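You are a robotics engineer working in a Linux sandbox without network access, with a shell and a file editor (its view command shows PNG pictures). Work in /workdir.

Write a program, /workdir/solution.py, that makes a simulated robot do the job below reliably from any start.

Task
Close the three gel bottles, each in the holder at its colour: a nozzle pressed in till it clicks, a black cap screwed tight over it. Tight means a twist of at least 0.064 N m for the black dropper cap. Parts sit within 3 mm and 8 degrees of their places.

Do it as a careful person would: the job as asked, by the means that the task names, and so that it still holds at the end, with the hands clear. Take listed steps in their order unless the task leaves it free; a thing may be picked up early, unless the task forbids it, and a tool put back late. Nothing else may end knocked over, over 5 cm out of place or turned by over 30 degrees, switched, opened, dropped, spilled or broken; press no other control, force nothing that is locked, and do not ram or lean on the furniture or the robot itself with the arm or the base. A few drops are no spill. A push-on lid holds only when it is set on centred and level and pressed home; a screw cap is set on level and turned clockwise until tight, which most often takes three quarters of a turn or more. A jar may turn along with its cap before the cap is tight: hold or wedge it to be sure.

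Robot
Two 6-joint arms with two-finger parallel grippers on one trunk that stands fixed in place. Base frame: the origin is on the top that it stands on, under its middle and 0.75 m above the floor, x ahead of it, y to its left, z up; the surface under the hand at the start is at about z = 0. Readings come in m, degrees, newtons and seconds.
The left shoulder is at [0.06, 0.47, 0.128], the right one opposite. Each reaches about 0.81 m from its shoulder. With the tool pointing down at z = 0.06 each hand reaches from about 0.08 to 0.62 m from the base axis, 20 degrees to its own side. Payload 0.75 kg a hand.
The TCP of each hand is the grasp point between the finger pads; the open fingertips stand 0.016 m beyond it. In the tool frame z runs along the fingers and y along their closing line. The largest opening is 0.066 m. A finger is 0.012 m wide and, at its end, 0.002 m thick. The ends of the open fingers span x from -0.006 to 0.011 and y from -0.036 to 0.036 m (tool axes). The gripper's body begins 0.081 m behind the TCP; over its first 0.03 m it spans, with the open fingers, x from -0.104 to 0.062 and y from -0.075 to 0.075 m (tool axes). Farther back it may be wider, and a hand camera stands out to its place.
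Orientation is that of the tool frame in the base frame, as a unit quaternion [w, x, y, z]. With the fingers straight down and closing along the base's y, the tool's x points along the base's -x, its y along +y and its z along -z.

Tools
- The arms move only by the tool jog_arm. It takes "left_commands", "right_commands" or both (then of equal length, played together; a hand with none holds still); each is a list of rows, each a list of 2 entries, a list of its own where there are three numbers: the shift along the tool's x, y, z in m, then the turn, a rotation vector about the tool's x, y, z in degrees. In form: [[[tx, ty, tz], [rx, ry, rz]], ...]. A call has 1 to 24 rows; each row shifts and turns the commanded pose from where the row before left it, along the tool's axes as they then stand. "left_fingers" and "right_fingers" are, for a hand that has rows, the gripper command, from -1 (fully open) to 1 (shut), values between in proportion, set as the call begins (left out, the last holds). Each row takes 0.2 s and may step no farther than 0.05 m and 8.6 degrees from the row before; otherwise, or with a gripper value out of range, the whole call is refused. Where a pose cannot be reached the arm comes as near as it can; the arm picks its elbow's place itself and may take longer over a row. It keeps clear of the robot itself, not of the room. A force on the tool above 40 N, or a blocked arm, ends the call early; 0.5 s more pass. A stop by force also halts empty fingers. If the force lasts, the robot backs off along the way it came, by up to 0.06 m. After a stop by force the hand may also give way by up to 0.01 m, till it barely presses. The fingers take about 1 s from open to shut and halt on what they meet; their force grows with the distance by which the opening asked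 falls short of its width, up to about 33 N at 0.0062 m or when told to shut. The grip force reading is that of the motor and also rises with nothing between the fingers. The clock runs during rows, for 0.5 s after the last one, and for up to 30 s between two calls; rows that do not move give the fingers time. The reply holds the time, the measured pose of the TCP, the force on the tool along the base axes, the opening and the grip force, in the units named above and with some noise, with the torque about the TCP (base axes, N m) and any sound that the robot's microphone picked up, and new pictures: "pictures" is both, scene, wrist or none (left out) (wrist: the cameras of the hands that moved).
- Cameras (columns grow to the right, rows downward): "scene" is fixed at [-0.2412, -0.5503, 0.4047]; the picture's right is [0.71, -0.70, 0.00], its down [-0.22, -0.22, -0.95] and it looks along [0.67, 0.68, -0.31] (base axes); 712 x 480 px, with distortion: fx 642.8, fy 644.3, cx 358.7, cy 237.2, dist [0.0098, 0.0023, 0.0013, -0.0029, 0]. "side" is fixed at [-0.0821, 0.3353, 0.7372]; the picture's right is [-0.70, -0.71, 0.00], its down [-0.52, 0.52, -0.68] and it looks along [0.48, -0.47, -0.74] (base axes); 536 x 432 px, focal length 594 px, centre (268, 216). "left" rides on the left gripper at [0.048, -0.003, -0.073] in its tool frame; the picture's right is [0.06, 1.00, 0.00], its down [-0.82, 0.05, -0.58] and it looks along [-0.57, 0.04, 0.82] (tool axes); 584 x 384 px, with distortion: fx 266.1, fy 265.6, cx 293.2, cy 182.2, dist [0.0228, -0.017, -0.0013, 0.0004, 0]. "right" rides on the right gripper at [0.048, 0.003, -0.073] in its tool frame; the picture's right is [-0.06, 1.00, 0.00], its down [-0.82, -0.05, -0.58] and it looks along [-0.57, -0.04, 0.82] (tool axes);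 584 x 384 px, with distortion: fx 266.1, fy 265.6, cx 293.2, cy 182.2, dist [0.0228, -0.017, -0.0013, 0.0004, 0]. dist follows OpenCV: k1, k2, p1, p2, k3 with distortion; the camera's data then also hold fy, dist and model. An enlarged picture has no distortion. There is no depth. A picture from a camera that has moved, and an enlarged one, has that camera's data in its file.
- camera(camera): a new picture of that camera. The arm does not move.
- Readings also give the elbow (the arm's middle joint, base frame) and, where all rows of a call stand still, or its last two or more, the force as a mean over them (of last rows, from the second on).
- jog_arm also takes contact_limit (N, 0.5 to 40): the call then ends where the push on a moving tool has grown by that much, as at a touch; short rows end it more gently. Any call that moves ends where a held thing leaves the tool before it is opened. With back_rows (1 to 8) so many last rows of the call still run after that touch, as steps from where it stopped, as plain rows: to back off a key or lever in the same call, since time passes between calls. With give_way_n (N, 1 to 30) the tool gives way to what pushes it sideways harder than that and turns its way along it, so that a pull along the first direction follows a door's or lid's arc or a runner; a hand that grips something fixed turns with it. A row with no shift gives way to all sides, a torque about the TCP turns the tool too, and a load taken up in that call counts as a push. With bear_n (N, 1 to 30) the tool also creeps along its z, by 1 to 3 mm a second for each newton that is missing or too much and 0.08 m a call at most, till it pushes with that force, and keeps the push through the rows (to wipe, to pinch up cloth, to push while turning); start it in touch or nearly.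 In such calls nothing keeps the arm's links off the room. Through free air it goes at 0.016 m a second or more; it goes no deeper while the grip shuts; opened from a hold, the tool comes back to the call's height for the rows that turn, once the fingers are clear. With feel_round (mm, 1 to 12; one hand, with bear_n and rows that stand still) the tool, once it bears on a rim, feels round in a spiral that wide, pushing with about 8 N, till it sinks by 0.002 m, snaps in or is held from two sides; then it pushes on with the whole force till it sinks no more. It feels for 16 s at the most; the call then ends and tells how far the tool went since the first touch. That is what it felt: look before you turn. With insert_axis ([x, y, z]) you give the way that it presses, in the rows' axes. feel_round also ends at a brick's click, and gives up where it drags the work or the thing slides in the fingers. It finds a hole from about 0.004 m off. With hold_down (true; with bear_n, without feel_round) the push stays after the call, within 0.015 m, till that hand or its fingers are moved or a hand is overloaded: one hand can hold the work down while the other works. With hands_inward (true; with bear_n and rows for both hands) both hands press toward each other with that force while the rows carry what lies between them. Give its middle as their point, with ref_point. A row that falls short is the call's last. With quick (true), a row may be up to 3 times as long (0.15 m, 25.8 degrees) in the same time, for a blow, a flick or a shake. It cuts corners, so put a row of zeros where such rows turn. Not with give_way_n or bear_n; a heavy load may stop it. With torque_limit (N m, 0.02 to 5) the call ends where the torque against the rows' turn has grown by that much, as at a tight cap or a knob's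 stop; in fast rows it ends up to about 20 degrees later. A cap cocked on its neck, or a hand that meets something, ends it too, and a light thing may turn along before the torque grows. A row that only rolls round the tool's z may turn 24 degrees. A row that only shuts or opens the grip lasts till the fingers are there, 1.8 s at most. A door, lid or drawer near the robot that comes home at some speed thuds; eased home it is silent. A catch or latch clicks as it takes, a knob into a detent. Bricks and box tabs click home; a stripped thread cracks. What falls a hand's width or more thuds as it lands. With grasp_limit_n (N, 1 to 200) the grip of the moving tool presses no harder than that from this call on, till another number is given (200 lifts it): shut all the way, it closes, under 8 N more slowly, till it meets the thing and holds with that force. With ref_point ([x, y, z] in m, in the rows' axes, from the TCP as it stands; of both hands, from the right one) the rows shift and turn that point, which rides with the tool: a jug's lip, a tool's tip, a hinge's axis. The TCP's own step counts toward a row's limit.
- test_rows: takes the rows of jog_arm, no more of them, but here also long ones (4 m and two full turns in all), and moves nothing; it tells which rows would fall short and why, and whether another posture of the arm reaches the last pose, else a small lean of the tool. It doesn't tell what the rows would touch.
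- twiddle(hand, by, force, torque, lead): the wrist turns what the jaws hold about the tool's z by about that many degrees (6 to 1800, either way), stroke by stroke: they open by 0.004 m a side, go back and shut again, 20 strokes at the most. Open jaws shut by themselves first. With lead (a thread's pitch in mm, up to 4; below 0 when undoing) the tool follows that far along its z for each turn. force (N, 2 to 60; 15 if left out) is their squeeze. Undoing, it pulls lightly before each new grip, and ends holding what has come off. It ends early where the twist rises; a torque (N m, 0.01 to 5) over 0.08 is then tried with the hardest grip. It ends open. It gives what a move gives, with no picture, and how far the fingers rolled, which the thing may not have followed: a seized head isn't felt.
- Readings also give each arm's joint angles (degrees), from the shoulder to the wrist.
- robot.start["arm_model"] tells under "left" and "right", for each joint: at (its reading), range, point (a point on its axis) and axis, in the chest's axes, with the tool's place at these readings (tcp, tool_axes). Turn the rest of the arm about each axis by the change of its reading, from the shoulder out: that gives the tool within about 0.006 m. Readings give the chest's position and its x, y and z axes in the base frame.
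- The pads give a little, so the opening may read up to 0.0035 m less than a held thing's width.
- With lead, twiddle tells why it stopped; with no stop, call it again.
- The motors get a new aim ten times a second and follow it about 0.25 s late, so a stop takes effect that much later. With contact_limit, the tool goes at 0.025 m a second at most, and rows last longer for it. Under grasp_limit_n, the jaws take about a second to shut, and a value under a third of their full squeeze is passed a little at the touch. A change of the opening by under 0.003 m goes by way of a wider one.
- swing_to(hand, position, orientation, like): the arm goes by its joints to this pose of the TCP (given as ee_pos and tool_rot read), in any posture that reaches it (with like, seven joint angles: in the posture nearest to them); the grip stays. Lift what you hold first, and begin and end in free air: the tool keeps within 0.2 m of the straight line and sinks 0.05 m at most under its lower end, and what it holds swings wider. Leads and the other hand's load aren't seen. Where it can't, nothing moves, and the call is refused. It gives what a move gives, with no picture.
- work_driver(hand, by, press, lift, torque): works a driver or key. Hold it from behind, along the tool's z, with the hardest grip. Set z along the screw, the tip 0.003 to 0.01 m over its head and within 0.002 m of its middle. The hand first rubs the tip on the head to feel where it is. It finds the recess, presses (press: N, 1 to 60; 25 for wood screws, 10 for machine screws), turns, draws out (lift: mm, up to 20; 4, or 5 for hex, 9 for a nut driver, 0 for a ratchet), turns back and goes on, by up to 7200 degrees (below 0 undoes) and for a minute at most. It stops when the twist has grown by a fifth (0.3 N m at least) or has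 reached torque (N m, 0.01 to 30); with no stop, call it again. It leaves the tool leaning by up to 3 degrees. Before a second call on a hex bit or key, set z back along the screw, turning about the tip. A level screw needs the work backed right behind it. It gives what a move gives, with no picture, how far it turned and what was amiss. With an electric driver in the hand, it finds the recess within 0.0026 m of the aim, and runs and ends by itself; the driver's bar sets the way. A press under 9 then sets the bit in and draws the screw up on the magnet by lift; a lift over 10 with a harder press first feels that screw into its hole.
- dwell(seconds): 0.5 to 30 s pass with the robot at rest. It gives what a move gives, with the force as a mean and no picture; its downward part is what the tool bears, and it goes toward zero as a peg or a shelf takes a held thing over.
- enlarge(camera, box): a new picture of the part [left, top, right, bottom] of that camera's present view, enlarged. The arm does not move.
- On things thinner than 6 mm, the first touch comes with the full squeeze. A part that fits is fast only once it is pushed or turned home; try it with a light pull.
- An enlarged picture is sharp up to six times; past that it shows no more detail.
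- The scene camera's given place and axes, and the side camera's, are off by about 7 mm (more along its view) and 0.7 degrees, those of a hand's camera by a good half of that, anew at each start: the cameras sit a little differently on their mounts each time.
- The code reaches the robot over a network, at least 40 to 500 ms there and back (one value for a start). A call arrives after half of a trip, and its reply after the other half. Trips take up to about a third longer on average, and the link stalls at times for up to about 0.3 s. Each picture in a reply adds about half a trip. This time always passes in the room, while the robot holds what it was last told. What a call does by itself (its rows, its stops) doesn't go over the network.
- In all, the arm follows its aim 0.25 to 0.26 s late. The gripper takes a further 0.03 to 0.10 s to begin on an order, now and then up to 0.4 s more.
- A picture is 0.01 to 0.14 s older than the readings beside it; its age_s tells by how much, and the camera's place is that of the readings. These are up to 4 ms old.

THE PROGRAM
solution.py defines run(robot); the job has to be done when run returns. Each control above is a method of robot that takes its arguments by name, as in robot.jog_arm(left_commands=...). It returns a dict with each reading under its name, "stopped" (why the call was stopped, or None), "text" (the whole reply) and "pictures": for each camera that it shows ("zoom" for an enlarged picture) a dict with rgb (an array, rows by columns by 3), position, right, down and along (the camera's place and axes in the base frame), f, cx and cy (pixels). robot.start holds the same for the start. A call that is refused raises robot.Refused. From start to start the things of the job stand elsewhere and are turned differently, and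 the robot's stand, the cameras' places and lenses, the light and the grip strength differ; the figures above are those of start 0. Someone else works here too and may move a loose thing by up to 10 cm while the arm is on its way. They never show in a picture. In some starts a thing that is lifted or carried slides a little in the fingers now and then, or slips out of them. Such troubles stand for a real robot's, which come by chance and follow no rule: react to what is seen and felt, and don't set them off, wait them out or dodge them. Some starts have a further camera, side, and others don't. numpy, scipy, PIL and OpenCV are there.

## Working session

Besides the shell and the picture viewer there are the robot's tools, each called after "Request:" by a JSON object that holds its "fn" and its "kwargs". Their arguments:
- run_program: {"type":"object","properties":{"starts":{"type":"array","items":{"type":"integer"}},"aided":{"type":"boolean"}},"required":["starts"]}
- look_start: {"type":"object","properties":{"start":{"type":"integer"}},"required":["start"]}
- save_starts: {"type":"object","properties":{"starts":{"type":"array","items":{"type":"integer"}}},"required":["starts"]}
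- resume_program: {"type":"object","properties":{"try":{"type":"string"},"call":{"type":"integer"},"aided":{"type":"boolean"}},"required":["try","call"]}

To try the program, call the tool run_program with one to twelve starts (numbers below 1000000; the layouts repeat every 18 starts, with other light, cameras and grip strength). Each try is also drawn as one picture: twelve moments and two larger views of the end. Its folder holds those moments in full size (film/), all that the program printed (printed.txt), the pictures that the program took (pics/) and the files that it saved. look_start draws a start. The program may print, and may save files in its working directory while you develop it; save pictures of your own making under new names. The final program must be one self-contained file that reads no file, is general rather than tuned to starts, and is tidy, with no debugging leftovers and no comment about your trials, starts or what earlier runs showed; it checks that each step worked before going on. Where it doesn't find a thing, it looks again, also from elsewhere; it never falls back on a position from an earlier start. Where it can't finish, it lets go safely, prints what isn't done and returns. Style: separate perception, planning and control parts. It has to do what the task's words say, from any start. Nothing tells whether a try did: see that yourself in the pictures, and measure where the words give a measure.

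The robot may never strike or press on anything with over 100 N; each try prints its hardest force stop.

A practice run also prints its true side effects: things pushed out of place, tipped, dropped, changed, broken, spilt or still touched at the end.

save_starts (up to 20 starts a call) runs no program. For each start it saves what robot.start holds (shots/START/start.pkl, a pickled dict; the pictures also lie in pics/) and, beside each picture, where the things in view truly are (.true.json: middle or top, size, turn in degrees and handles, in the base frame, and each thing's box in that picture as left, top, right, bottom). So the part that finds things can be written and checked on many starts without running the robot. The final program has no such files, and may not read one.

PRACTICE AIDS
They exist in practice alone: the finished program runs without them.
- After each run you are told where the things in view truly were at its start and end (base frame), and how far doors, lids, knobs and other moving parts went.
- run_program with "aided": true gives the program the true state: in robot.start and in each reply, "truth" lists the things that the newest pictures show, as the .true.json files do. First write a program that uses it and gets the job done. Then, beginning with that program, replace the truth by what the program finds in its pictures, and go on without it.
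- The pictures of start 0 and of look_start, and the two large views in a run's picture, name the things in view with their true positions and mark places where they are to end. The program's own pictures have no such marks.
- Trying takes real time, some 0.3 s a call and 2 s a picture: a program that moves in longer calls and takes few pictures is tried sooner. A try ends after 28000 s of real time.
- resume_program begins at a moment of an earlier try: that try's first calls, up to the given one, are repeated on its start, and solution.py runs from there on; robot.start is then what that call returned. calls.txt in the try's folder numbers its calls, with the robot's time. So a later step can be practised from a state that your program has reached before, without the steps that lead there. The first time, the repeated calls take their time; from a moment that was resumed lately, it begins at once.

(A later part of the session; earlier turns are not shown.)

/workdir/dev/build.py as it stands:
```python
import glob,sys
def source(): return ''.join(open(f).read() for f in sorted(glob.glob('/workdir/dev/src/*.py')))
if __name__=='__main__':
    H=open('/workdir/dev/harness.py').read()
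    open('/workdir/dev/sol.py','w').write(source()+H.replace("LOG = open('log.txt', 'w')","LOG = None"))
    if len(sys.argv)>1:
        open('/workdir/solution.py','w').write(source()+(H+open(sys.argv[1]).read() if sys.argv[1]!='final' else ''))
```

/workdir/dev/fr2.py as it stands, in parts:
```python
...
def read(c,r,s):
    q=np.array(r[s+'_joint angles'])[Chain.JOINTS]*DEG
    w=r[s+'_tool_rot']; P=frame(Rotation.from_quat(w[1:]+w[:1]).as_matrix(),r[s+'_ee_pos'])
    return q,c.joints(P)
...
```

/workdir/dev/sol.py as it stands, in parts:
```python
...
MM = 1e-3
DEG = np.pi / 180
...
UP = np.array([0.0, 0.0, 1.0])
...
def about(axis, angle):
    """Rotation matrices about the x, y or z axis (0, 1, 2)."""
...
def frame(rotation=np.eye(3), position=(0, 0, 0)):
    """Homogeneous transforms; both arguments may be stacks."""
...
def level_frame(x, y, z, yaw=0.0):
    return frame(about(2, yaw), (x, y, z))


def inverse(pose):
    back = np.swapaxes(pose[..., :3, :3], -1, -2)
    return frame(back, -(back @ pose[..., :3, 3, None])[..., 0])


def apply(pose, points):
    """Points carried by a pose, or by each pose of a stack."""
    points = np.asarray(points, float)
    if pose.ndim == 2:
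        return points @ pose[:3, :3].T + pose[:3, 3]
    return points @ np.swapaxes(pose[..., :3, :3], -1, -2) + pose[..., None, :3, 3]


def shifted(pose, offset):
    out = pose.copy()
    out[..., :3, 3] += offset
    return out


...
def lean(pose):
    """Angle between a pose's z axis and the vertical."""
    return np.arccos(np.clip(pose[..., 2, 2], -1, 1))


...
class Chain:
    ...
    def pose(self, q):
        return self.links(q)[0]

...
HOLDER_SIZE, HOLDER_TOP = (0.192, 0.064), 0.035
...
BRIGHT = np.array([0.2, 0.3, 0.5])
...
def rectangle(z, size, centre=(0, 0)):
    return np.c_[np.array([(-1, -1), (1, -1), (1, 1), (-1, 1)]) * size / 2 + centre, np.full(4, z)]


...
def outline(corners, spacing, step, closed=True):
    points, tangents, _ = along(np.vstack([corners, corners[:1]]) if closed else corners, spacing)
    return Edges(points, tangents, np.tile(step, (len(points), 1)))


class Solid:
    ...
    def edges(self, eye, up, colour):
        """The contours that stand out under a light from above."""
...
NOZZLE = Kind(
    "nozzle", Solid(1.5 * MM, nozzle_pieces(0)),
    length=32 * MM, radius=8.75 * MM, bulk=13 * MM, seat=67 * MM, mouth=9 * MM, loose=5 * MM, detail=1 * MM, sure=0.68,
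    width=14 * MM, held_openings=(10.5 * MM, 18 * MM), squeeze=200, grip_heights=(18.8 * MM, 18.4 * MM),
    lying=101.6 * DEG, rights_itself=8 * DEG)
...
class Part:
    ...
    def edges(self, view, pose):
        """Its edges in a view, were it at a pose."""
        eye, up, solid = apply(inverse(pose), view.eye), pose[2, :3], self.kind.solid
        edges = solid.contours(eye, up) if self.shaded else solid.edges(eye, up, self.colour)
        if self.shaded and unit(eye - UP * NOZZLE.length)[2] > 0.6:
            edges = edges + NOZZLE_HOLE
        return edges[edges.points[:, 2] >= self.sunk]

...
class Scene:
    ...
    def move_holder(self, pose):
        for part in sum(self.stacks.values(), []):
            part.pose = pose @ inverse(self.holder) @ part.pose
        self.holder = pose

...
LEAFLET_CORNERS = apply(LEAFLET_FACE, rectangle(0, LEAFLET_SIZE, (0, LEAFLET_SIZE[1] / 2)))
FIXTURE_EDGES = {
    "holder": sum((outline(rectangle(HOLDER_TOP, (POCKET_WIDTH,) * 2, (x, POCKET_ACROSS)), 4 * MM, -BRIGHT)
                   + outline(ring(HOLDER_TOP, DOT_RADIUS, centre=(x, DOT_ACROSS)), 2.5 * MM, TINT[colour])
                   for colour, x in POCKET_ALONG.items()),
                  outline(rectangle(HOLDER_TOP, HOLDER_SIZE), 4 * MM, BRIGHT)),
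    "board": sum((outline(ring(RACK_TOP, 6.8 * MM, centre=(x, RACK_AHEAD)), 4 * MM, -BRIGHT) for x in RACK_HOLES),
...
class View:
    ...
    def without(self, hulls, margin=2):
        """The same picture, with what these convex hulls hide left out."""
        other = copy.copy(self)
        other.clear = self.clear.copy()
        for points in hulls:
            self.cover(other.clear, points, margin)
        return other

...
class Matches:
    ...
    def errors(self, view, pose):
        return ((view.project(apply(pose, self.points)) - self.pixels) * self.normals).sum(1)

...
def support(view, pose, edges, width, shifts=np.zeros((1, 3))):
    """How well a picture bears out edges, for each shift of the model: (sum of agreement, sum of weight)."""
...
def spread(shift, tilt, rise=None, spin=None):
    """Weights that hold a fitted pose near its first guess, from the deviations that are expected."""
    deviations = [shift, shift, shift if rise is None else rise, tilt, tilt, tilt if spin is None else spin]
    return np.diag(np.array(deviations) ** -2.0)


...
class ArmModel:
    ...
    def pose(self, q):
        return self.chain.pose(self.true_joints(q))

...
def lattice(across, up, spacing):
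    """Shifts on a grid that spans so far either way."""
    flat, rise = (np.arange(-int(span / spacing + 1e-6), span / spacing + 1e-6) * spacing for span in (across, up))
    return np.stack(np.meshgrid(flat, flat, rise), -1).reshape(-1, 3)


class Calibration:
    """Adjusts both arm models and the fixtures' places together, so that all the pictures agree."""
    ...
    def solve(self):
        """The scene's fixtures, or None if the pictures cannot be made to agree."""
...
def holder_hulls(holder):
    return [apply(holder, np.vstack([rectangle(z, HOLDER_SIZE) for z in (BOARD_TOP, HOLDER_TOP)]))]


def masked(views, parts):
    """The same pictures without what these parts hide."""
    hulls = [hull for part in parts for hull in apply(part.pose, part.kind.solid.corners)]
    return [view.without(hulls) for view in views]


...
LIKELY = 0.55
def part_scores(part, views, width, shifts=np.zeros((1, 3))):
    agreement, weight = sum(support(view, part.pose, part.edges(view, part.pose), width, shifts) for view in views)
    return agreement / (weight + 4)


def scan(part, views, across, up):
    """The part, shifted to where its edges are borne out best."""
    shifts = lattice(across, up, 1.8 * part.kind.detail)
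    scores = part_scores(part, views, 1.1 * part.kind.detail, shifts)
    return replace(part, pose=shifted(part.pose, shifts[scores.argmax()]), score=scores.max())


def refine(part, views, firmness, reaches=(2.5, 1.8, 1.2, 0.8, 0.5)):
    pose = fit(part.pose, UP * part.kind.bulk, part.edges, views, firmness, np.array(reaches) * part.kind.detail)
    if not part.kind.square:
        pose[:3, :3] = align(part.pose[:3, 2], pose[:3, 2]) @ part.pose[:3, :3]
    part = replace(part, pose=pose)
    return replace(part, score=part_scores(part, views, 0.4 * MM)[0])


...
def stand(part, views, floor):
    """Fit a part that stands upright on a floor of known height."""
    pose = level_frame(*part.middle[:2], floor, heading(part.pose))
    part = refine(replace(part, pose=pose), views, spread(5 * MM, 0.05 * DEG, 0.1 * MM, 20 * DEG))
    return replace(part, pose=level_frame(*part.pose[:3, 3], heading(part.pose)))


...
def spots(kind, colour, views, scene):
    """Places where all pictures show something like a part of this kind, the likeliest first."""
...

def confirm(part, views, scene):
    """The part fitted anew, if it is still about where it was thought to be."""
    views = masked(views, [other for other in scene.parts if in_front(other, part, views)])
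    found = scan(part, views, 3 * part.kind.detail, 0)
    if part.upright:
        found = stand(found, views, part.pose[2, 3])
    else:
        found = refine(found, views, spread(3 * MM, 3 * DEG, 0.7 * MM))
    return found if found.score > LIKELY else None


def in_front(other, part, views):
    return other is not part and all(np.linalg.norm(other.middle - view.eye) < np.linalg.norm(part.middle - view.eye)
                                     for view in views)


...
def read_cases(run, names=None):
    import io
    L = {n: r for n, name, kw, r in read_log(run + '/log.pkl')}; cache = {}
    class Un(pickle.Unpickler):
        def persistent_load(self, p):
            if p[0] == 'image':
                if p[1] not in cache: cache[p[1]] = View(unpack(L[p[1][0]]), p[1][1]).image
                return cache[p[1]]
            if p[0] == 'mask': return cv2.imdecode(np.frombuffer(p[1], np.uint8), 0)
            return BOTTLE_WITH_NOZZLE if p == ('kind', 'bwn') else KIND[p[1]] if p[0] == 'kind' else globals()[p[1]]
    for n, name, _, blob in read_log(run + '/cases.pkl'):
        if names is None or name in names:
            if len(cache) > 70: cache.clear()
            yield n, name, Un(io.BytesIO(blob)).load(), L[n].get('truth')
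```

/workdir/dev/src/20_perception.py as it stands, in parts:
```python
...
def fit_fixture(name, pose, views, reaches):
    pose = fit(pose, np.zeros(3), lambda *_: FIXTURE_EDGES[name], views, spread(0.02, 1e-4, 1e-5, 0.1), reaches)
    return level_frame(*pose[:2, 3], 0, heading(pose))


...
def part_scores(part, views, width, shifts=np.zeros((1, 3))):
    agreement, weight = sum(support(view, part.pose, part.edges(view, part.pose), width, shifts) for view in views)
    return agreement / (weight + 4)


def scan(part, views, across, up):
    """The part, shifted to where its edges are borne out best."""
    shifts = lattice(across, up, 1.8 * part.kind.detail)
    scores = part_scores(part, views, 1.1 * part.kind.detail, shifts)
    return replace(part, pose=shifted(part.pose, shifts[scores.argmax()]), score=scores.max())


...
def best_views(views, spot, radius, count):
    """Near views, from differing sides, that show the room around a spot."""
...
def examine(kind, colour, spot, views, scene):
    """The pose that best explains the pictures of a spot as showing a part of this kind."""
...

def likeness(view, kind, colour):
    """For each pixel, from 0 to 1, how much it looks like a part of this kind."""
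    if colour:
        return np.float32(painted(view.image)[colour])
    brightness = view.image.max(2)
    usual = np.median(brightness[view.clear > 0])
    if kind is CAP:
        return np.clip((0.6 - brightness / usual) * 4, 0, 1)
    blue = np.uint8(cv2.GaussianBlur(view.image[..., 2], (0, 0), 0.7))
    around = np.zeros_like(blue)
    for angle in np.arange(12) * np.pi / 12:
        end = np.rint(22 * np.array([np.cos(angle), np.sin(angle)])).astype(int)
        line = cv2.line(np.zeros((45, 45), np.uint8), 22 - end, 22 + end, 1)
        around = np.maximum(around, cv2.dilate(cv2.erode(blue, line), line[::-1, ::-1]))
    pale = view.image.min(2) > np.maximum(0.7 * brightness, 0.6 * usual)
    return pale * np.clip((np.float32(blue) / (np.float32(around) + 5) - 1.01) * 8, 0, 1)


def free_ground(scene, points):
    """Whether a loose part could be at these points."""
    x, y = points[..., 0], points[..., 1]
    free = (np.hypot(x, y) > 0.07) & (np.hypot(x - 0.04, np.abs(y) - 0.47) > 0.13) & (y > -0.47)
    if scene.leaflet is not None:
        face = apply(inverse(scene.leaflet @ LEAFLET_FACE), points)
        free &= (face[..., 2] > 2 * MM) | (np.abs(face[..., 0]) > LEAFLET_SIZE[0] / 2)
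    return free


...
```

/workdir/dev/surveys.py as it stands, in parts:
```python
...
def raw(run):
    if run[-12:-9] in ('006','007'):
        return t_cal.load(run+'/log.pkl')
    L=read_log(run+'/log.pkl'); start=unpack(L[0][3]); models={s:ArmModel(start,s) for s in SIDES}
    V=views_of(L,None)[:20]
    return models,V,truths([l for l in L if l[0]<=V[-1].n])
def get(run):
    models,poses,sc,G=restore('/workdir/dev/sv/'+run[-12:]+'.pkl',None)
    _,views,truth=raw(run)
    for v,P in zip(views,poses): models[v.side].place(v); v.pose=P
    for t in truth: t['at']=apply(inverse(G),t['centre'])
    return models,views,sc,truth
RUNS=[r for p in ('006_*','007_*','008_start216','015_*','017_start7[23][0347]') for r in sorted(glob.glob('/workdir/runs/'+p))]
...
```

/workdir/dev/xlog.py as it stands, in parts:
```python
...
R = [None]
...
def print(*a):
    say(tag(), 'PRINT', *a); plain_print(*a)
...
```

View /workdir/dev/m.png

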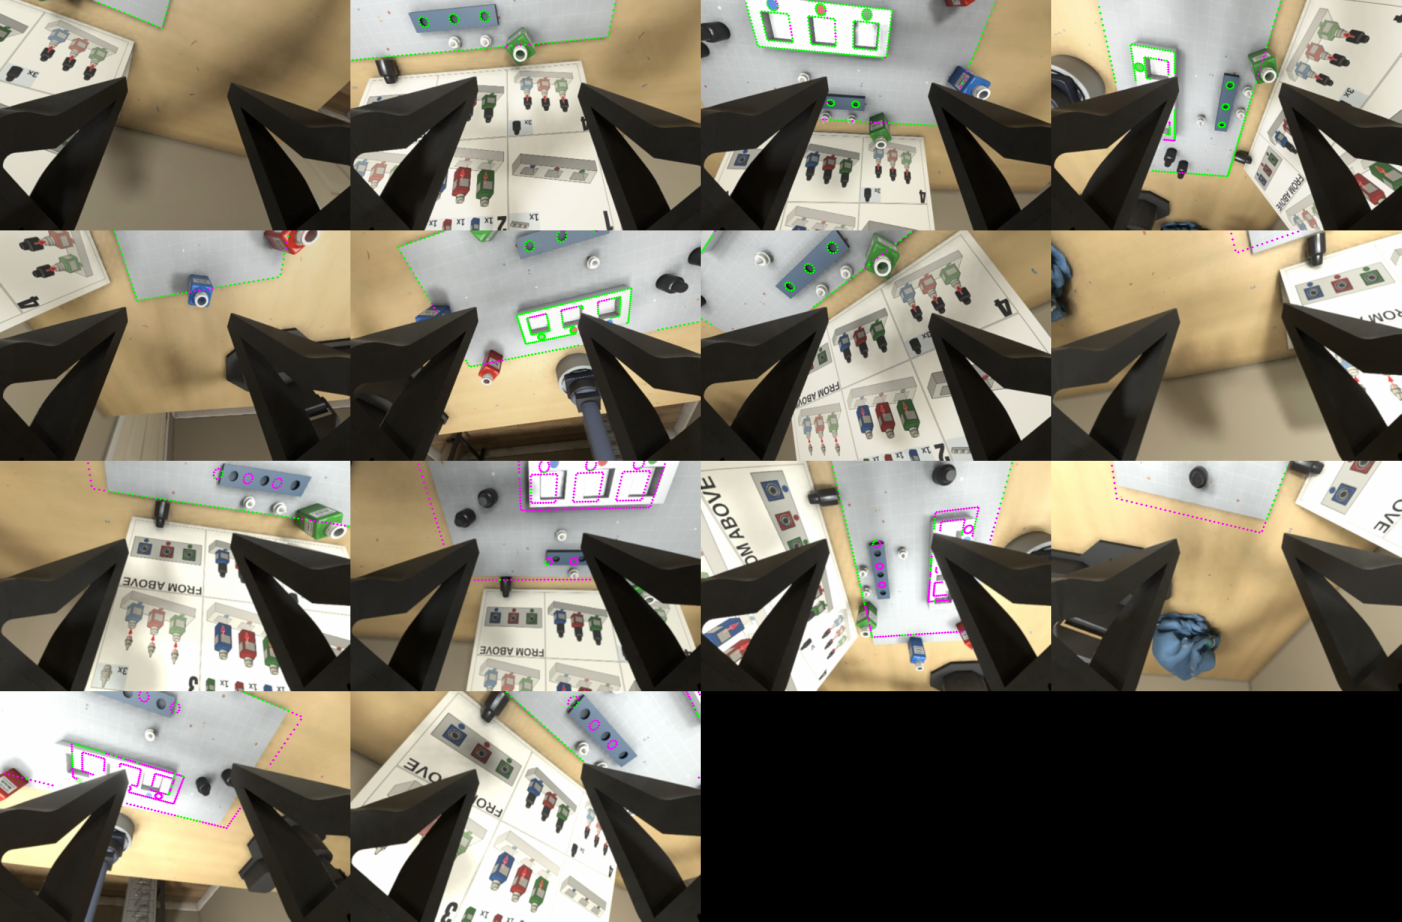

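```bash
cd /workdir/dev; cat > t.py <<'E'
from surveys import *
import sol
LINES=[]
for angle in np.arange(8) * np.pi / 8:
    end = np.rint(22 * np.array([np.cos(angle), np.sin(angle)])).astype(int)
    LINES.append(cv2.line(np.zeros((45, 45), np.uint8), 22 - end, 22 + end, 1))
old=sol.likeness
def hats(view):
    blue = np.uint8(cv2.GaussianBlur(view.image[..., 2], (0, 0), 0.7))
    lo=np.max([cv2.dilate(cv2.erode(blue, line), line[::-1, ::-1]) for line in LINES],0).astype(np.float32)
    hi=np.min([cv2.erode(cv2.dilate(blue, line), line[::-1, ::-1]) for line in LINES],0).astype(np.float32)
    brightness = view.image.max(2); usual = np.median(brightness[view.clear > 0])
    pale = view.image.min(2) > np.maximum(0.7 * brightness, 0.6 * usual)
    return blue.astype(np.float32),lo,hi,pale
memo={}
def H(v):
    if id(v.image) not in memo: memo[id(v.image)]=hats(v)
    return memo[id(v.image)]
def a(v,*_):
    b,lo,hi,pale=H(v); return pale*np.clip((b/(lo+5)-1.01)*8,0,1)
def b(v,*_):
    b,lo,hi,pale=H(v); return cv2.GaussianBlur(cv2.dilate(a(v),np.ones((5,5))),(0,0),1)
def c(v,*_):
    b,lo,hi,pale=H(v); return np.float32(pale*np.clip(((hi-lo)/(lo+5)-.04)*5,0,1))
def d(v,*_):
    b_,lo,hi,pale=H(v); up=cv2.GaussianBlur(pale*np.clip((b_/(lo+5)-1.0)*10,0,1),(0,0),3); dn=cv2.GaussianBlur(np.clip((hi/(b_+5)-1.0)*8,0,1),(0,0),4)
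    return np.float32(np.minimum(1,2*np.sqrt(up*dn)))
def e(v,*_):
    b_,lo,hi,pale=H(v); return cv2.GaussianBlur(cv2.dilate(np.float32(pale*np.clip((b_/(lo+5)-1.0)*12,0,1)),np.ones((5,5))),(0,0),1)
for run in RUNS[int(sys.argv[1])::2]:
    if run.endswith('121'): continue
    models,views,sc,truth=get(run); memo.clear()
    fixtures=holder_hulls(sc.holder)+([apply(sc.leaflet, LEAFLET_CORNERS)] if sc.leaflet is not None else [])
    vs=[v.without(fixtures) for v in masked(views,sc.parts)]; out=[]
    for f in (a,b,c,d,e):
        sol.likeness=f
        S=np.array([s for s in itertools.islice(spots(NOZZLE,None,vs,sc),40) if all(np.linalg.norm(s-p.middle)>NOZZLE.radius+p.kind.radius-3e-3 for p in sc.parts)])
        r=[]
        for t in truth:
            if 'nozzle' in t['name']:
                dd=np.linalg.norm((S-t['at'])[:,:2],axis=1); r.append(int(np.argmax(dd<.011)) if (dd<.011).any() else 99)
        out.append(sorted(r))
    print(run[-12:],*[str(o).ljust(13) for o in out],flush=True)
E
export OMP_NUM_THREADS=1; (python3 t.py 0 > s0.txt & python3 t.py 1 > s1.txt; wait); cat s0.txt s1.txt | sort
```

```text
006_start108 [0, 1, 2]     [0, 1, 2]     [0, 1, 2]     [0, 1, 2]     [0, 1, 2]    
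006_start109 [0, 1, 2]     [0, 1, 2]     [0, 1, 99]    [0, 1, 2]     [0, 1, 2]    
006_start110 [0, 1, 2]     [0, 1, 2]     [0, 1, 2]     [0, 1, 2]     [0, 1, 2]    
006_start111 [0, 1, 2]     [0, 1, 2]     [0, 1, 2]     [0, 1, 2]     [0, 1, 2]    
006_start112 [0, 1, 2]     [0, 1, 2]     [0, 1, 2]     [0, 1, 2]     [0, 1, 2]    
006_start113 [0, 1, 2]     [0, 1, 2]     [0, 1, 2]     [0, 1, 2]     [0, 1, 2]    
006_start114 [0, 1, 2]     [0, 1, 2]     [0, 1, 2]     [0, 1, 2]     [0, 1, 2]    
006_start115 [0, 1, 2]     [0, 1, 2]     [0, 1, 2]     [0, 1, 2]     [0, 1, 2]    
006_start116 [0, 1, 2]     [0, 1, 2]     [0, 1, 2]     [0, 1, 2]     [0, 1, 2]    
006_start117 [3, 4, 6]     [0, 1, 3]     [0, 2, 5]     [0, 1, 2]     [0, 1, 3]    
006_start118 [0, 1, 2]     [0, 1, 2]     [0, 1, 2]     [0, 1, 2]     [0, 1, 2]    
006_start119 [0, 1, 2]     [0, 1, 2]     [0, 1, 2]     [0, 1, 2]     [0, 1, 2]    
007_start120 [0, 1, 3]     [0, 1, 2]     [0, 1, 2]     [0, 1, 2]     [0, 1, 2]    
007_start122 [0, 1, 3]     [0, 1, 2]     [0, 1, 2]     [0, 1, 2]     [0, 1, 2]    
007_start123 [1, 2, 3]     [0, 1, 2]     [0, 1, 2]     [0, 1, 2]     [0, 1, 3]    
007_start124 [0, 1, 2]     [0, 1, 2]     [0, 1, 2]     [0, 1, 2]     [0, 1, 2]    
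007_start125 [0, 1, 2]     [0, 1, 2]     [0, 1, 3]     [0, 1, 2]     [0, 1, 2]    
008_start216 [0, 2, 8]     [0, 1, 2]     [0, 2, 3]     [0, 1, 2]     [0, 1, 2]    
015_start361 [1, 3, 6]     [0, 2, 4]     [1, 2, 3]     [0, 1, 2]     [0, 2, 4]    
015_start363 [0, 1, 2]     [0, 1, 2]     [0, 1, 2]     [0, 1, 2]     [0, 1, 2]    
015_start367 [0, 2, 5]     [0, 1, 2]     [0, 1, 2]     [0, 1, 2]     [0, 1, 2]    
015_start370 [1, 2, 4]     [0, 1, 2]     [0, 1, 2]     [0, 1, 2]     [0, 1, 2]    
015_start371 [0, 1, 2]     [0, 1, 2]     [0, 1, 2]     [0, 1, 2]     [0, 1, 2]    
015_start374 [0, 1, 4]     [0, 1, 2]     [0, 1, 2]     [0, 1, 2]     [0, 1, 2]    
017_start720 [0, 3, 17]    [0, 1, 2]     [0, 2, 3]     [0, 1, 2]     [0, 1, 2]    
017_start723 [0, 1, 2]     [0, 1, 2]     [0, 1, 2]     [0, 1, 2]     [0, 1, 2]    
017_start727 [0, 2, 4]     [0, 1, 2]     [0, 1, 2]     [0, 1, 2]     [0, 2, 3]    
017_start730 [1, 2, 3]     [0, 1, 2]     [0, 1, 2]     [0, 1, 2]     [0, 1, 2]    
017_start734 [0, 1, 5]     [0, 1, 2]     [0, 1, 2]     [0, 1, 2]     [0, 1, 2]    
```

```bash
cd /workdir; python3 - <<'E'
p='/workdir/dev/src/20_perception.py'; s=open(p).read()
a=s.index("    blue = np.uint8(cv2.GaussianBlur(view.image[..., 2], (0, 0), 0.7))"); b=s.index("def free_ground")
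s=s[:a]+'''    blue = np.uint8(cv2.GaussianBlur(view.image[..., 2], (0, 0), 0.7))
    pale = view.image.min(2) > np.maximum(0.7 * brightness, 0.6 * usual)
    lit = pale * np.clip((blue / (without_specks(blue) + 5) - 1) * 10, 0, 1)
    shadow = np.clip(((255 - without_specks(255 - blue)) / (np.float32(blue) + 5) - 1) * 8, 0, 1)
    return np.minimum(2 * np.sqrt(cv2.GaussianBlur(lit, (0, 0), 3) * cv2.GaussianBlur(shadow, (0, 0), 4)), 1)


'''+s[b:]
s=s.replace('''def likeness(view, kind, colour):
    """For each pixel, from 0 to 1, how much it looks like a part of this kind."""''','''def without_specks(layer):
    """A layer without the bright patches that are short in every direction."""
    ends = np.rint(22 * about(2, np.arange(8) * np.pi / 8)[:, :2, 0]).astype(int)
    lines = [cv2.line(np.zeros((45, 45), np.uint8), 22 - end, 22 + end, 1) for end in ends]
    return np.float32(np.max([cv2.dilate(cv2.erode(layer, line), line[::-1, ::-1]) for line in lines], 0))


def likeness(view, kind, colour):
    """For each pixel, from 0 to 1, how much it looks like a part: coloured, dark, or a pale speck with a shadow."""''')
open(p,'w').write(s)
E
python3 dev/build.py; cd dev; cat > t.py <<'E'
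from surveys import *
for run in RUNS[int(sys.argv[1])::2]:
    if run.endswith('121') or run[-12:-9] in('006',): continue
    models,views,sc,truth=get(run)
    fixtures=holder_hulls(sc.holder)+([apply(sc.leaflet, LEAFLET_CORNERS)] if sc.leaflet is not None else [])
    vm=masked(views,sc.parts); vs=[v.without(fixtures) for v in vm]; out=[]
    S=[s for s in itertools.islice(spots(NOZZLE,None,vs,sc),40) if all(np.linalg.norm(s-p.middle)>NOZZLE.radius+p.kind.radius-3e-3 for p in sc.parts)][:6]
    for s in S:
        p=examine(NOZZLE,None,s,vm,sc); near=best_views(vm,s,NOZZLE.length/3,4)
        t=min([t for t in truth if 'nozzle' in t['name']],key=lambda t:np.linalg.norm(t['at']-s)); e=np.linalg.norm(apply(p.pose,UP*.016)-t['at'])
        ok=e<.004 and abs(lean(p.pose)/DEG-t['tilt'])<8
        out.append(f"{'T' if ok else 'x' if e>.02 else '?'}{p.score:.2f}/{part_scores(replace(p,shaded=True),near,.4e-3)[0] if near else 0:.2f}{'' if p.upright else 'L'}".ljust(12))
    print(run[-12:],*out,flush=True)
E
export OMP_NUM_THREADS=1; time (python3 t.py 0 > s0.txt & python3 t.py 1 > s1.txt; wait); cat s0.txt s1.txt | sort
```

```text
007_start120 T0.65/0.67   T0.69/0.62   T0.68/0.65   x0.00/0.00  
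007_start122 T0.82/0.73   T0.74/0.70   T0.69/0.68   x0.55/0.40L  x0.44/0.34L 
007_start123 T0.74/0.71   T0.71/0.72   T0.77/0.67  
007_start124 T0.71/0.69   T0.62/0.65   T0.74/0.67  
007_start125 T0.70/0.66   T0.78/0.69   T0.82/0.74   x0.21/0.38L 
008_start216 T0.83/0.77L  T0.68/0.69   T0.51/0.81   x0.10/0.40L  x0.14/0.57L  x0.00/0.00  
015_start361 T0.69/0.66   T0.57/0.66   T0.67/0.68   x0.56/0.65L  x0.32/0.36L  x0.20/0.50L 
015_start363 T0.78/0.66   T0.82/0.71L  T0.76/0.67   x0.09/0.29L  x0.13/0.21L 
015_start367 T0.67/0.81L  T0.64/0.78   T0.71/0.71  
015_start370 T0.69/0.68   T0.77/0.67   T0.76/0.70   x0.15/0.25L  x0.05/0.24L  x0.39/0.35L 
015_start371 T0.81/0.70   T0.78/0.72   T0.69/0.70  
015_start374 T0.78/0.67   T0.74/0.66   T0.70/0.69   x0.23/0.33L  x0.30/0.28L  x0.28/0.28L 
017_start720 T0.83/0.76L  T0.72/0.70   T0.55/0.78   x0.25/0.34L  x0.10/0.34L  x0.14/0.23L 
017_start723 T0.83/0.74   T0.83/0.77L  T0.78/0.74   x0.11/0.34L  x0.14/0.23L 
017_start727 T0.71/0.82L  T0.63/0.75   T0.66/0.69  
017_start730 T0.78/0.69   T0.72/0.68   T0.72/0.68   x0.07/0.28L  x0.14/0.16L  x0.43/0.53L 
017_start734 T0.76/0.66   T0.72/0.66   T0.71/0.67   x0.25/0.32L  x0.18/0.33L  x0.22/0.51L 
real	1m41.619s
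user	2m54.782s
sys	0m2.916s
```

```bash
cd /workdir; python3 - <<'E'
p='/workdir/dev/src/20_perception.py'; s=open(p).read()
s=s.replace('''    agreement, weight = sum(support(view, part.pose, part.edges(view, part.pose), width, shifts) for view in views)
    return agreement / (weight + 4)
''','''    """How well the pictures bear out a part at each of these shifts. A nozzle is judged for light and shade alike."""
    scores = []
    for look in [part] + [replace(part, shaded=True)] * (part.kind is NOZZLE and not part.shaded):
        agreement, weight = sum(support(view, part.pose, look.edges(view, part.pose), width, shifts) for view in views)
        scores.append(agreement / (weight + 4))
    return np.mean(scores, 0)
''')
a=s.index("def confirm("); b=s.index("def in_front")
s=s[:a]+'''def confirm(part, views, scene):
    """The part fitted anew from close by, if it is still about where it was thought to be."""
    views, fits = masked(views, [other for other in scene.parts if in_front(other, part, views)]), []
    for shaded in {False, part.kind is NOZZLE}:
        found = scan(replace(part, shaded=shaded), views, 7 * MM, 0, fine=True)
        if part.upright:
            fits.append(stand(found, views, part.pose[2, 3]))
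        else:
            fits.append(refine(found, views, spread(3 * MM, 3 * DEG, 0.7 * MM)))
    best = max(fits, key=lambda found: found.score)
    return best if best.score > LIKELY else None


'''+s[b:]
s=s.replace('''def scan(part, views, across, up):
    """The part, shifted to where its edges are borne out best."""
    shifts = lattice(across, up, 1.8 * part.kind.detail)
    scores = part_scores(part, views, 1.1 * part.kind.detail, shifts)
''','''def scan(part, views, across, up, fine=False):
    """The part, shifted to where its edges are borne out best."""
    grain = part.kind.detail * (0.4 if fine else 1)
    shifts = lattice(across, up, 1.8 * grain)
    scores = part_scores(part, views, 1.1 * grain, shifts)
''')
open(p,'w').write(s)
E
python3 dev/build.py; cat > dev/t.py <<'E'
from off import *
import sol; sol.LIKELY=-1
rng=np.random.default_rng(0); R={}
for run in sorted(glob.glob('/workdir/runs/017*')):
    if not os.path.exists(run+'/cases.pkl'): continue
    for n,name,(part,views,scene),T in read_cases(run,['confirm']):
        f=confirm(part,views,scene); R.setdefault((part.kind.name,'true'),[]).append(round(f.score,2))
        if part.kind is NOZZLE and f.score<.7 or np.linalg.norm(f.middle-part.middle)>.003: print(run[-3:],n,part,f.shaded,round(f.score,2),(f.middle-part.middle)*1000)
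        me=min(scene.loose,key=lambda p:np.linalg.norm(p.middle-part.middle)); scene.loose.remove(me)
        for r in (3,6,9,12,16,24,40):
            a=rng.uniform(0,7); g=confirm(replace(f,pose=shifted(f.pose,r*MM*np.array([np.cos(a),np.sin(a),0]))),views,scene); e=np.linalg.norm(g.middle-f.middle)*1000
            if e>1.5: R.setdefault((part.kind.name,'wrong'),[]).append((round(g.score,2),r,round(e)))
for k,v in sorted(R.items()): print(k,len(v),str(sorted(v)[:8] if k[1]=='true' else sorted(v)[::-1][:10]).replace('np.float64',''), 'near misses',[x for x in v if k[1]=='wrong' and x[1]<=6])
E
OMP_NUM_THREADS=1 python3 dev/t.py
```

```text
720 137 green bottle False 0.89 [ 0.21  3.99 -0.04]
720 166 green bottle False 0.9 [-0.52  3.25 -0.04]
720 196 green bottle False 0.89 [ 0.23  5.16 -0.05]
720 225 green bottle False 0.9 [ 0.15  4.44 -0.05]
723 251 nozzle True 0.78 [ 5.1  -0.28  0.02]
723 639 cap False 0.63 [ 0.72 -2.95  0.36]
('bottle', 'true') 24 [(0.63), (0.63), (0.81), (0.82), (0.83), (0.85), (0.86), (0.87)] near misses []
('bottle', 'wrong') 107 [((0.5), 16, 11), ((0.47), 12, 2), ((0.45), 12, 4), ((0.42), 12, 10), ((0.4), 9, 4), ((0.39), 12, 12), ((0.38), 16, 10), ((0.37), 12, 11), ((0.37), 12, 9), ((0.36), 12, 10)] near misses []
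('cap', 'true') 17 [(0.53), (0.63), (0.85), (0.88), (0.89), (0.89), (0.9), (0.9)] near misses []
('cap', 'wrong') 63 [((0.83), 16, 3), ((0.62), 3, 4), ((0.59), 6, 4), ((0.58), 16, 7), ((0.53), 12, 6), ((0.5), 16, 12), ((0.5), 12, 11), ((0.5), 12, 7), ((0.47), 16, 17), ((0.47), 12, 6)] near misses [(np.float64(0.62), 3, 4), (np.float64(0.59), 6, 4)]
('nozzle', 'true') 20 [(0.74), (0.78), (0.8), (0.8), (0.8), (0.82), (0.82), (0.83)] near misses []
('nozzle', 'wrong') 86 [((0.69), 16, 11), ((0.68), 12, 9), ((0.64), 16, 11), ((0.64), 12, 9), ((0.63), 16, 13), ((0.62), 12, 11), ((0.62), 12, 5), ((0.62), 9, 2), ((0.6), 9, 3), ((0.6), 9, 2)] near misses []
```

```bash
cd /workdir; python3 - <<'E'
p='/workdir/dev/src/20_perception.py'; s=open(p).read()
s=s.replace("found = scan(replace(part, shaded=shaded), views, 7 * MM, 0, fine=True)","found = scan(replace(part, shaded=shaded), views, 16 * MM, 0, fine=True)")
s=s.replace("    return best if best.score > LIKELY else None","    return best if best.score > (0.62 if best.shaded else 0.45) else None")
s=s.replace('''    return replace(part, pose=shifted(part.pose, shifts[scores.argmax()]), score=scores.max())''','''    best = (scores - fine * 12 * np.linalg.norm(shifts, axis=1)).argmax()
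    return replace(part, pose=shifted(part.pose, shifts[best]), score=scores[best])''')
open(p,'w').write(s)
E
python3 dev/build.py; sed -i 's/import sol; sol.LIKELY=-1//; s/for r in (3,6,9,12,16,24,40):/for r in (3,6,9,12,16,20,24,30,40):/; s/; e=np.linalg.norm(g.middle-f.middle)\*1000/; e=np.linalg.norm(g.middle-f.middle)*1000 if g else 0/' dev/t.py; OMP_NUM_THREADS=1 python3 dev/t.py &
cat > dev/t2.py <<'E'
from off import *
rng=np.random.default_rng(0); R={}
E=FIXTURE_EDGES['holder']; n_out=len(outline(rectangle(HOLDER_TOP, HOLDER_SIZE), 4 * MM, BRIGHT).points)
A=E[np.arange(len(E.points))]; A.steps[:n_out]=0
B=E[np.arange(len(E.points))]; B.steps[:]=0
def sc(E,pose,views):
    a,w=sum(support(v,pose,E,.5e-3) for v in views)[:,0]; return round(a/(w+3),2)
for run in sorted(glob.glob('/workdir/runs/017*')):
    if not os.path.exists(run+'/cases.pkl'): continue
    for n,name,(scene,views),T in read_cases(run,['track_holder']):
        if len(views)>4: continue
        before=scene.holder; clear=masked(views,scene.parts); reach=np.array([6, 4, 3, 2, 1, 0.5]) * MM
        pose=fit_fixture('holder',before,clear,reach); wrong=[]
        for r in (5,8,12,16,24,40,62,80):
            a=rng.uniform(0,7); scene.move_holder(shifted(pose,r*MM*np.array([np.cos(a),np.sin(a),0]))@frame(about(2,rng.normal()*r/8*DEG))); cl=masked(views,scene.parts)
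            p=fit_fixture('holder',scene.holder,cl,reach)
            if np.linalg.norm((p-pose)[:3,3])>.002: wrong.append([sc(X,p,cl) for X in (E,A,B)])
        print(run[-3:],n,len(views),np.array([sc(X,pose,clear) for X in (E,A,B)]),'wrong',np.max(wrong,0),len(wrong))
E
OMP_NUM_THREADS=1 python3 dev/t2.py > dev/s0.txt; wait; cat dev/s0.txt
```

```text
720 137 green bottle False 0.89 [ 0.21  3.99 -0.04]
720 166 green bottle False 0.9 [-0.52  3.25 -0.04]
720 196 green bottle False 0.89 [ 0.23  5.16 -0.05]
720 225 green bottle False 0.9 [ 0.15  4.44 -0.05]
723 251 nozzle True 0.78 [ 5.1  -0.28  0.02]
('bottle', 'true') 24 [(0.63), (0.63), (0.81), (0.82), (0.83), (0.85), (0.86), (0.87)] near misses []
('bottle', 'wrong') 1 [((0.49), 20, 11)] near misses []
('cap', 'true') 17 [(0.53), (0.56), (0.85), (0.88), (0.89), (0.89), (0.9), (0.9)] near misses []
('cap', 'wrong') 14 [((0.82), 24, 3), ((0.69), 20, 5), ((0.66), 16, 8), ((0.65), 9, 3), ((0.65), 3, 2), ((0.62), 24, 10), ((0.54), 20, 11), ((0.52), 24, 18), ((0.52), 24, 10), ((0.52), 20, 5)] near misses [(np.float64(0.65), 3, 2)]
('nozzle', 'true') 20 [(0.74), (0.78), (0.8), (0.8), (0.8), (0.82), (0.82), (0.83)] near misses []
('nozzle', 'wrong') 4 [((0.73), 20, 2), ((0.66), 30, 11), ((0.64), 20, 6), ((0.63), 20, 11)] near misses []
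720 117 1 [0.49 0.89 0.9 ] wrong [0.18 0.43 0.55] 7
720 128 4 [0.5  0.81 0.81] wrong [0.22 0.42 0.51] 7
720 146 1 [0.42 0.83 0.88] wrong [0.11 0.35 0.4 ] 7
720 157 4 [0.58 0.84 0.85] wrong [0.11 0.39 0.53] 6
720 176 1 [0.44 0.85 0.87] wrong [0.13 0.45 0.51] 6
720 187 4 [0.58 0.83 0.84] wrong [0.15 0.33 0.48] 7
720 205 1 [0.46 0.86 0.86] wrong [0.1  0.42 0.54] 7
720 216 4 [0.59 0.83 0.84] wrong [0.33 0.52 0.6 ] 7
720 345 1 [0.42 0.82 0.87] wrong [0.24 0.44 0.54] 7
720 356 4 [0.62 0.85 0.85] wrong [0.18 0.4  0.54] 7
720 378 1 [0.52 0.9  0.9 ] wrong [0.15 0.38 0.5 ] 7
720 438 1 [0.81 0.81 0.83] wrong [0.21 0.29 0.37] 7
720 500 1 [0.66 0.76 0.82] wrong [0.48 0.48 0.53] 7
720 563 4 [0.45 0.9  0.9 ] wrong [0.35 0.68 0.7 ] 7
723 55 1 [0.95 0.95 0.96] wrong [0.45 0.46 0.52] 7
723 86 1 [0.9 0.9 0.9] wrong [0.44 0.45 0.44] 6
723 113 1 [0.7  0.85 0.91] wrong [0.32 0.43 0.56] 7
723 260 4 [0.89 0.92 0.92] wrong [0.42 0.57 0.7 ] 7
727 56 1 [0.56 0.87 0.87] wrong [0.15 0.35 0.42] 7
727 83 1 [0.84 0.87 0.87] wrong [0.61 0.63 0.65] 8
727 157 1 [0.92 0.91 0.91] wrong [0.64 0.64 0.66] 6
730 54 1 [0.85 0.85 0.86] wrong [0.45 0.46 0.53] 7
730 84 1 [0.91 0.91 0.9 ] wrong [0.32 0.32 0.44] 7
730 118 1 [0.91 0.92 0.92] wrong [0.42 0.45 0.56] 7
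734 55 1 [0.89 0.93 0.93] wrong [0.26 0.27 0.35] 6
734 70 4 [0.79 0.87 0.89] wrong [0.39 0.48 0.57] 7
734 88 1 [0.92 0.94 0.94] wrong [0.41 0.44 0.5 ] 7
```

```bash
cd /workdir/dev; cat > t.py <<'E'
from surveys import *
import sol
E=FIXTURE_EDGES['holder']; n_out=len(outline(rectangle(HOLDER_TOP, HOLDER_SIZE), 4 * MM, BRIGHT).points)
A=E[np.arange(len(E.points))]; A.steps[:n_out]=0
for run in [r for r in RUNS if r[-12:-9] not in ('006','007')][int(sys.argv[1])::2]:
    out=[]
    for X in (E,A):
        FIXTURE_EDGES['holder']=X
        models,views,truth=raw(run); c=Calibration(models,views); sc=c.solve()
        if not sc: out.append('FAIL'); continue
        T={k:[t for t in truth if k in t['name']][0] for k in ('holder','board')}
        G=level_frame(*T['board']['centre'][:2],0,T['board']['yaw']*DEG)@inverse(sc.board)
        out.append(f"{(((G@sc.holder)[:2,3]-T['holder']['centre'][:2])*1000).round(1)} agr {c.agreement():.2f} wob {c.wobble[:,:3].std()*1000:.2f} {(models['left'].errors[:6]/DEG).round(1)}")
    print(run[-3:],*out,flush=True)
E
export OMP_NUM_THREADS=1; time (python3 t.py 0 > s0.txt & python3 t.py 1 > s1.txt; wait); cat s0.txt s1.txt | sort
```

```text
216 [0.3 1.3] agr 0.79 wob 0.19 [-0.2 -0.5  0.3  0.2 -1.2 -1.1] [0.3 1.3] agr 0.90 wob 0.19 [-0.2 -0.5  0.3  0.2 -1.2 -1.1]
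361 [ 0.  -0.3] agr 0.72 wob 0.14 [-0.7 -0.1  0.1  0.2  1.  -3.2] [ 0.  -0.4] agr 0.83 wob 0.15 [-0.7 -0.1  0.2  0.2  1.  -3.2]
363 [-1. -1.] agr 0.75 wob 0.19 [-0.5 -0.2  0.2  0.9  1.3 -1.8] [-0.9 -1. ] agr 0.78 wob 0.19 [-0.5 -0.2  0.3  0.9  1.3 -1.8]
367 [ 0.  -0.2] agr 0.79 wob 0.29 [-1.2 -0.3 -0.1  2.8 -0.4 -1. ] [ 0.  -0.2] agr 0.87 wob 0.29 [-1.2 -0.3 -0.   2.8 -0.4 -1. ]
370 [-0.9  0.1] agr 0.74 wob 0.35 [-1.3 -0.1  0.3  3.6 -0.3 -1.1] [-0.8  0. ] agr 0.83 wob 0.35 [-1.3 -0.1  0.3  3.6 -0.3 -1.1]
371 [0.1 0.4] agr 0.70 wob 0.17 [-0.1  0.4 -0.7  0.2  0.2  2.6] [0.2 0.3] agr 0.71 wob 0.16 [-0.1  0.4 -0.6  0.2  0.1  2.6]
374 [-0.3 -0.6] agr 0.77 wob 0.29 [ 1.8  0.7 -0.7 -4.9 -1.4 -1.4] [-0.3 -0.7] agr 0.77 wob 0.29 [ 1.8  0.6 -0.6 -4.9 -1.5 -1.5]
720 [0.2 0.2] agr 0.80 wob 0.19 [-0.1 -0.4  0.2  0.2 -1.2 -1.1] [0.2 0.2] agr 0.90 wob 0.18 [-0.1 -0.4  0.3  0.2 -1.3 -1.1]
723 [-1.  -0.9] agr 0.75 wob 0.24 [-0.6 -0.2  0.3  0.9  1.2 -1.8] [-1. -1.] agr 0.80 wob 0.24 [-0.6 -0.3  0.4  0.9  1.2 -1.8]
727 [-0.  -0.2] agr 0.81 wob 0.29 [-1.2 -0.3 -0.   2.8 -0.4 -1. ] [ 0.  -0.2] agr 0.86 wob 0.29 [-1.2 -0.3  0.   2.8 -0.4 -1. ]
730 [-0.8  0.1] agr 0.71 wob 0.41 [-1.4 -0.2  0.5  3.5 -0.4 -1.1] [-0.8  0.1] agr 0.83 wob 0.42 [-1.4 -0.2  0.5  3.5 -0.4 -1.1]
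734 [-0.3 -0.7] agr 0.74 wob 0.24 [ 1.8  0.6 -0.5 -4.9 -1.5 -1.4] [-0.2 -0.8] agr 0.76 wob 0.26 [ 1.8  0.5 -0.5 -4.9 -1.5 -1.4]
real	1m33.799s
user	2m53.905s
sys	0m4.705s
```

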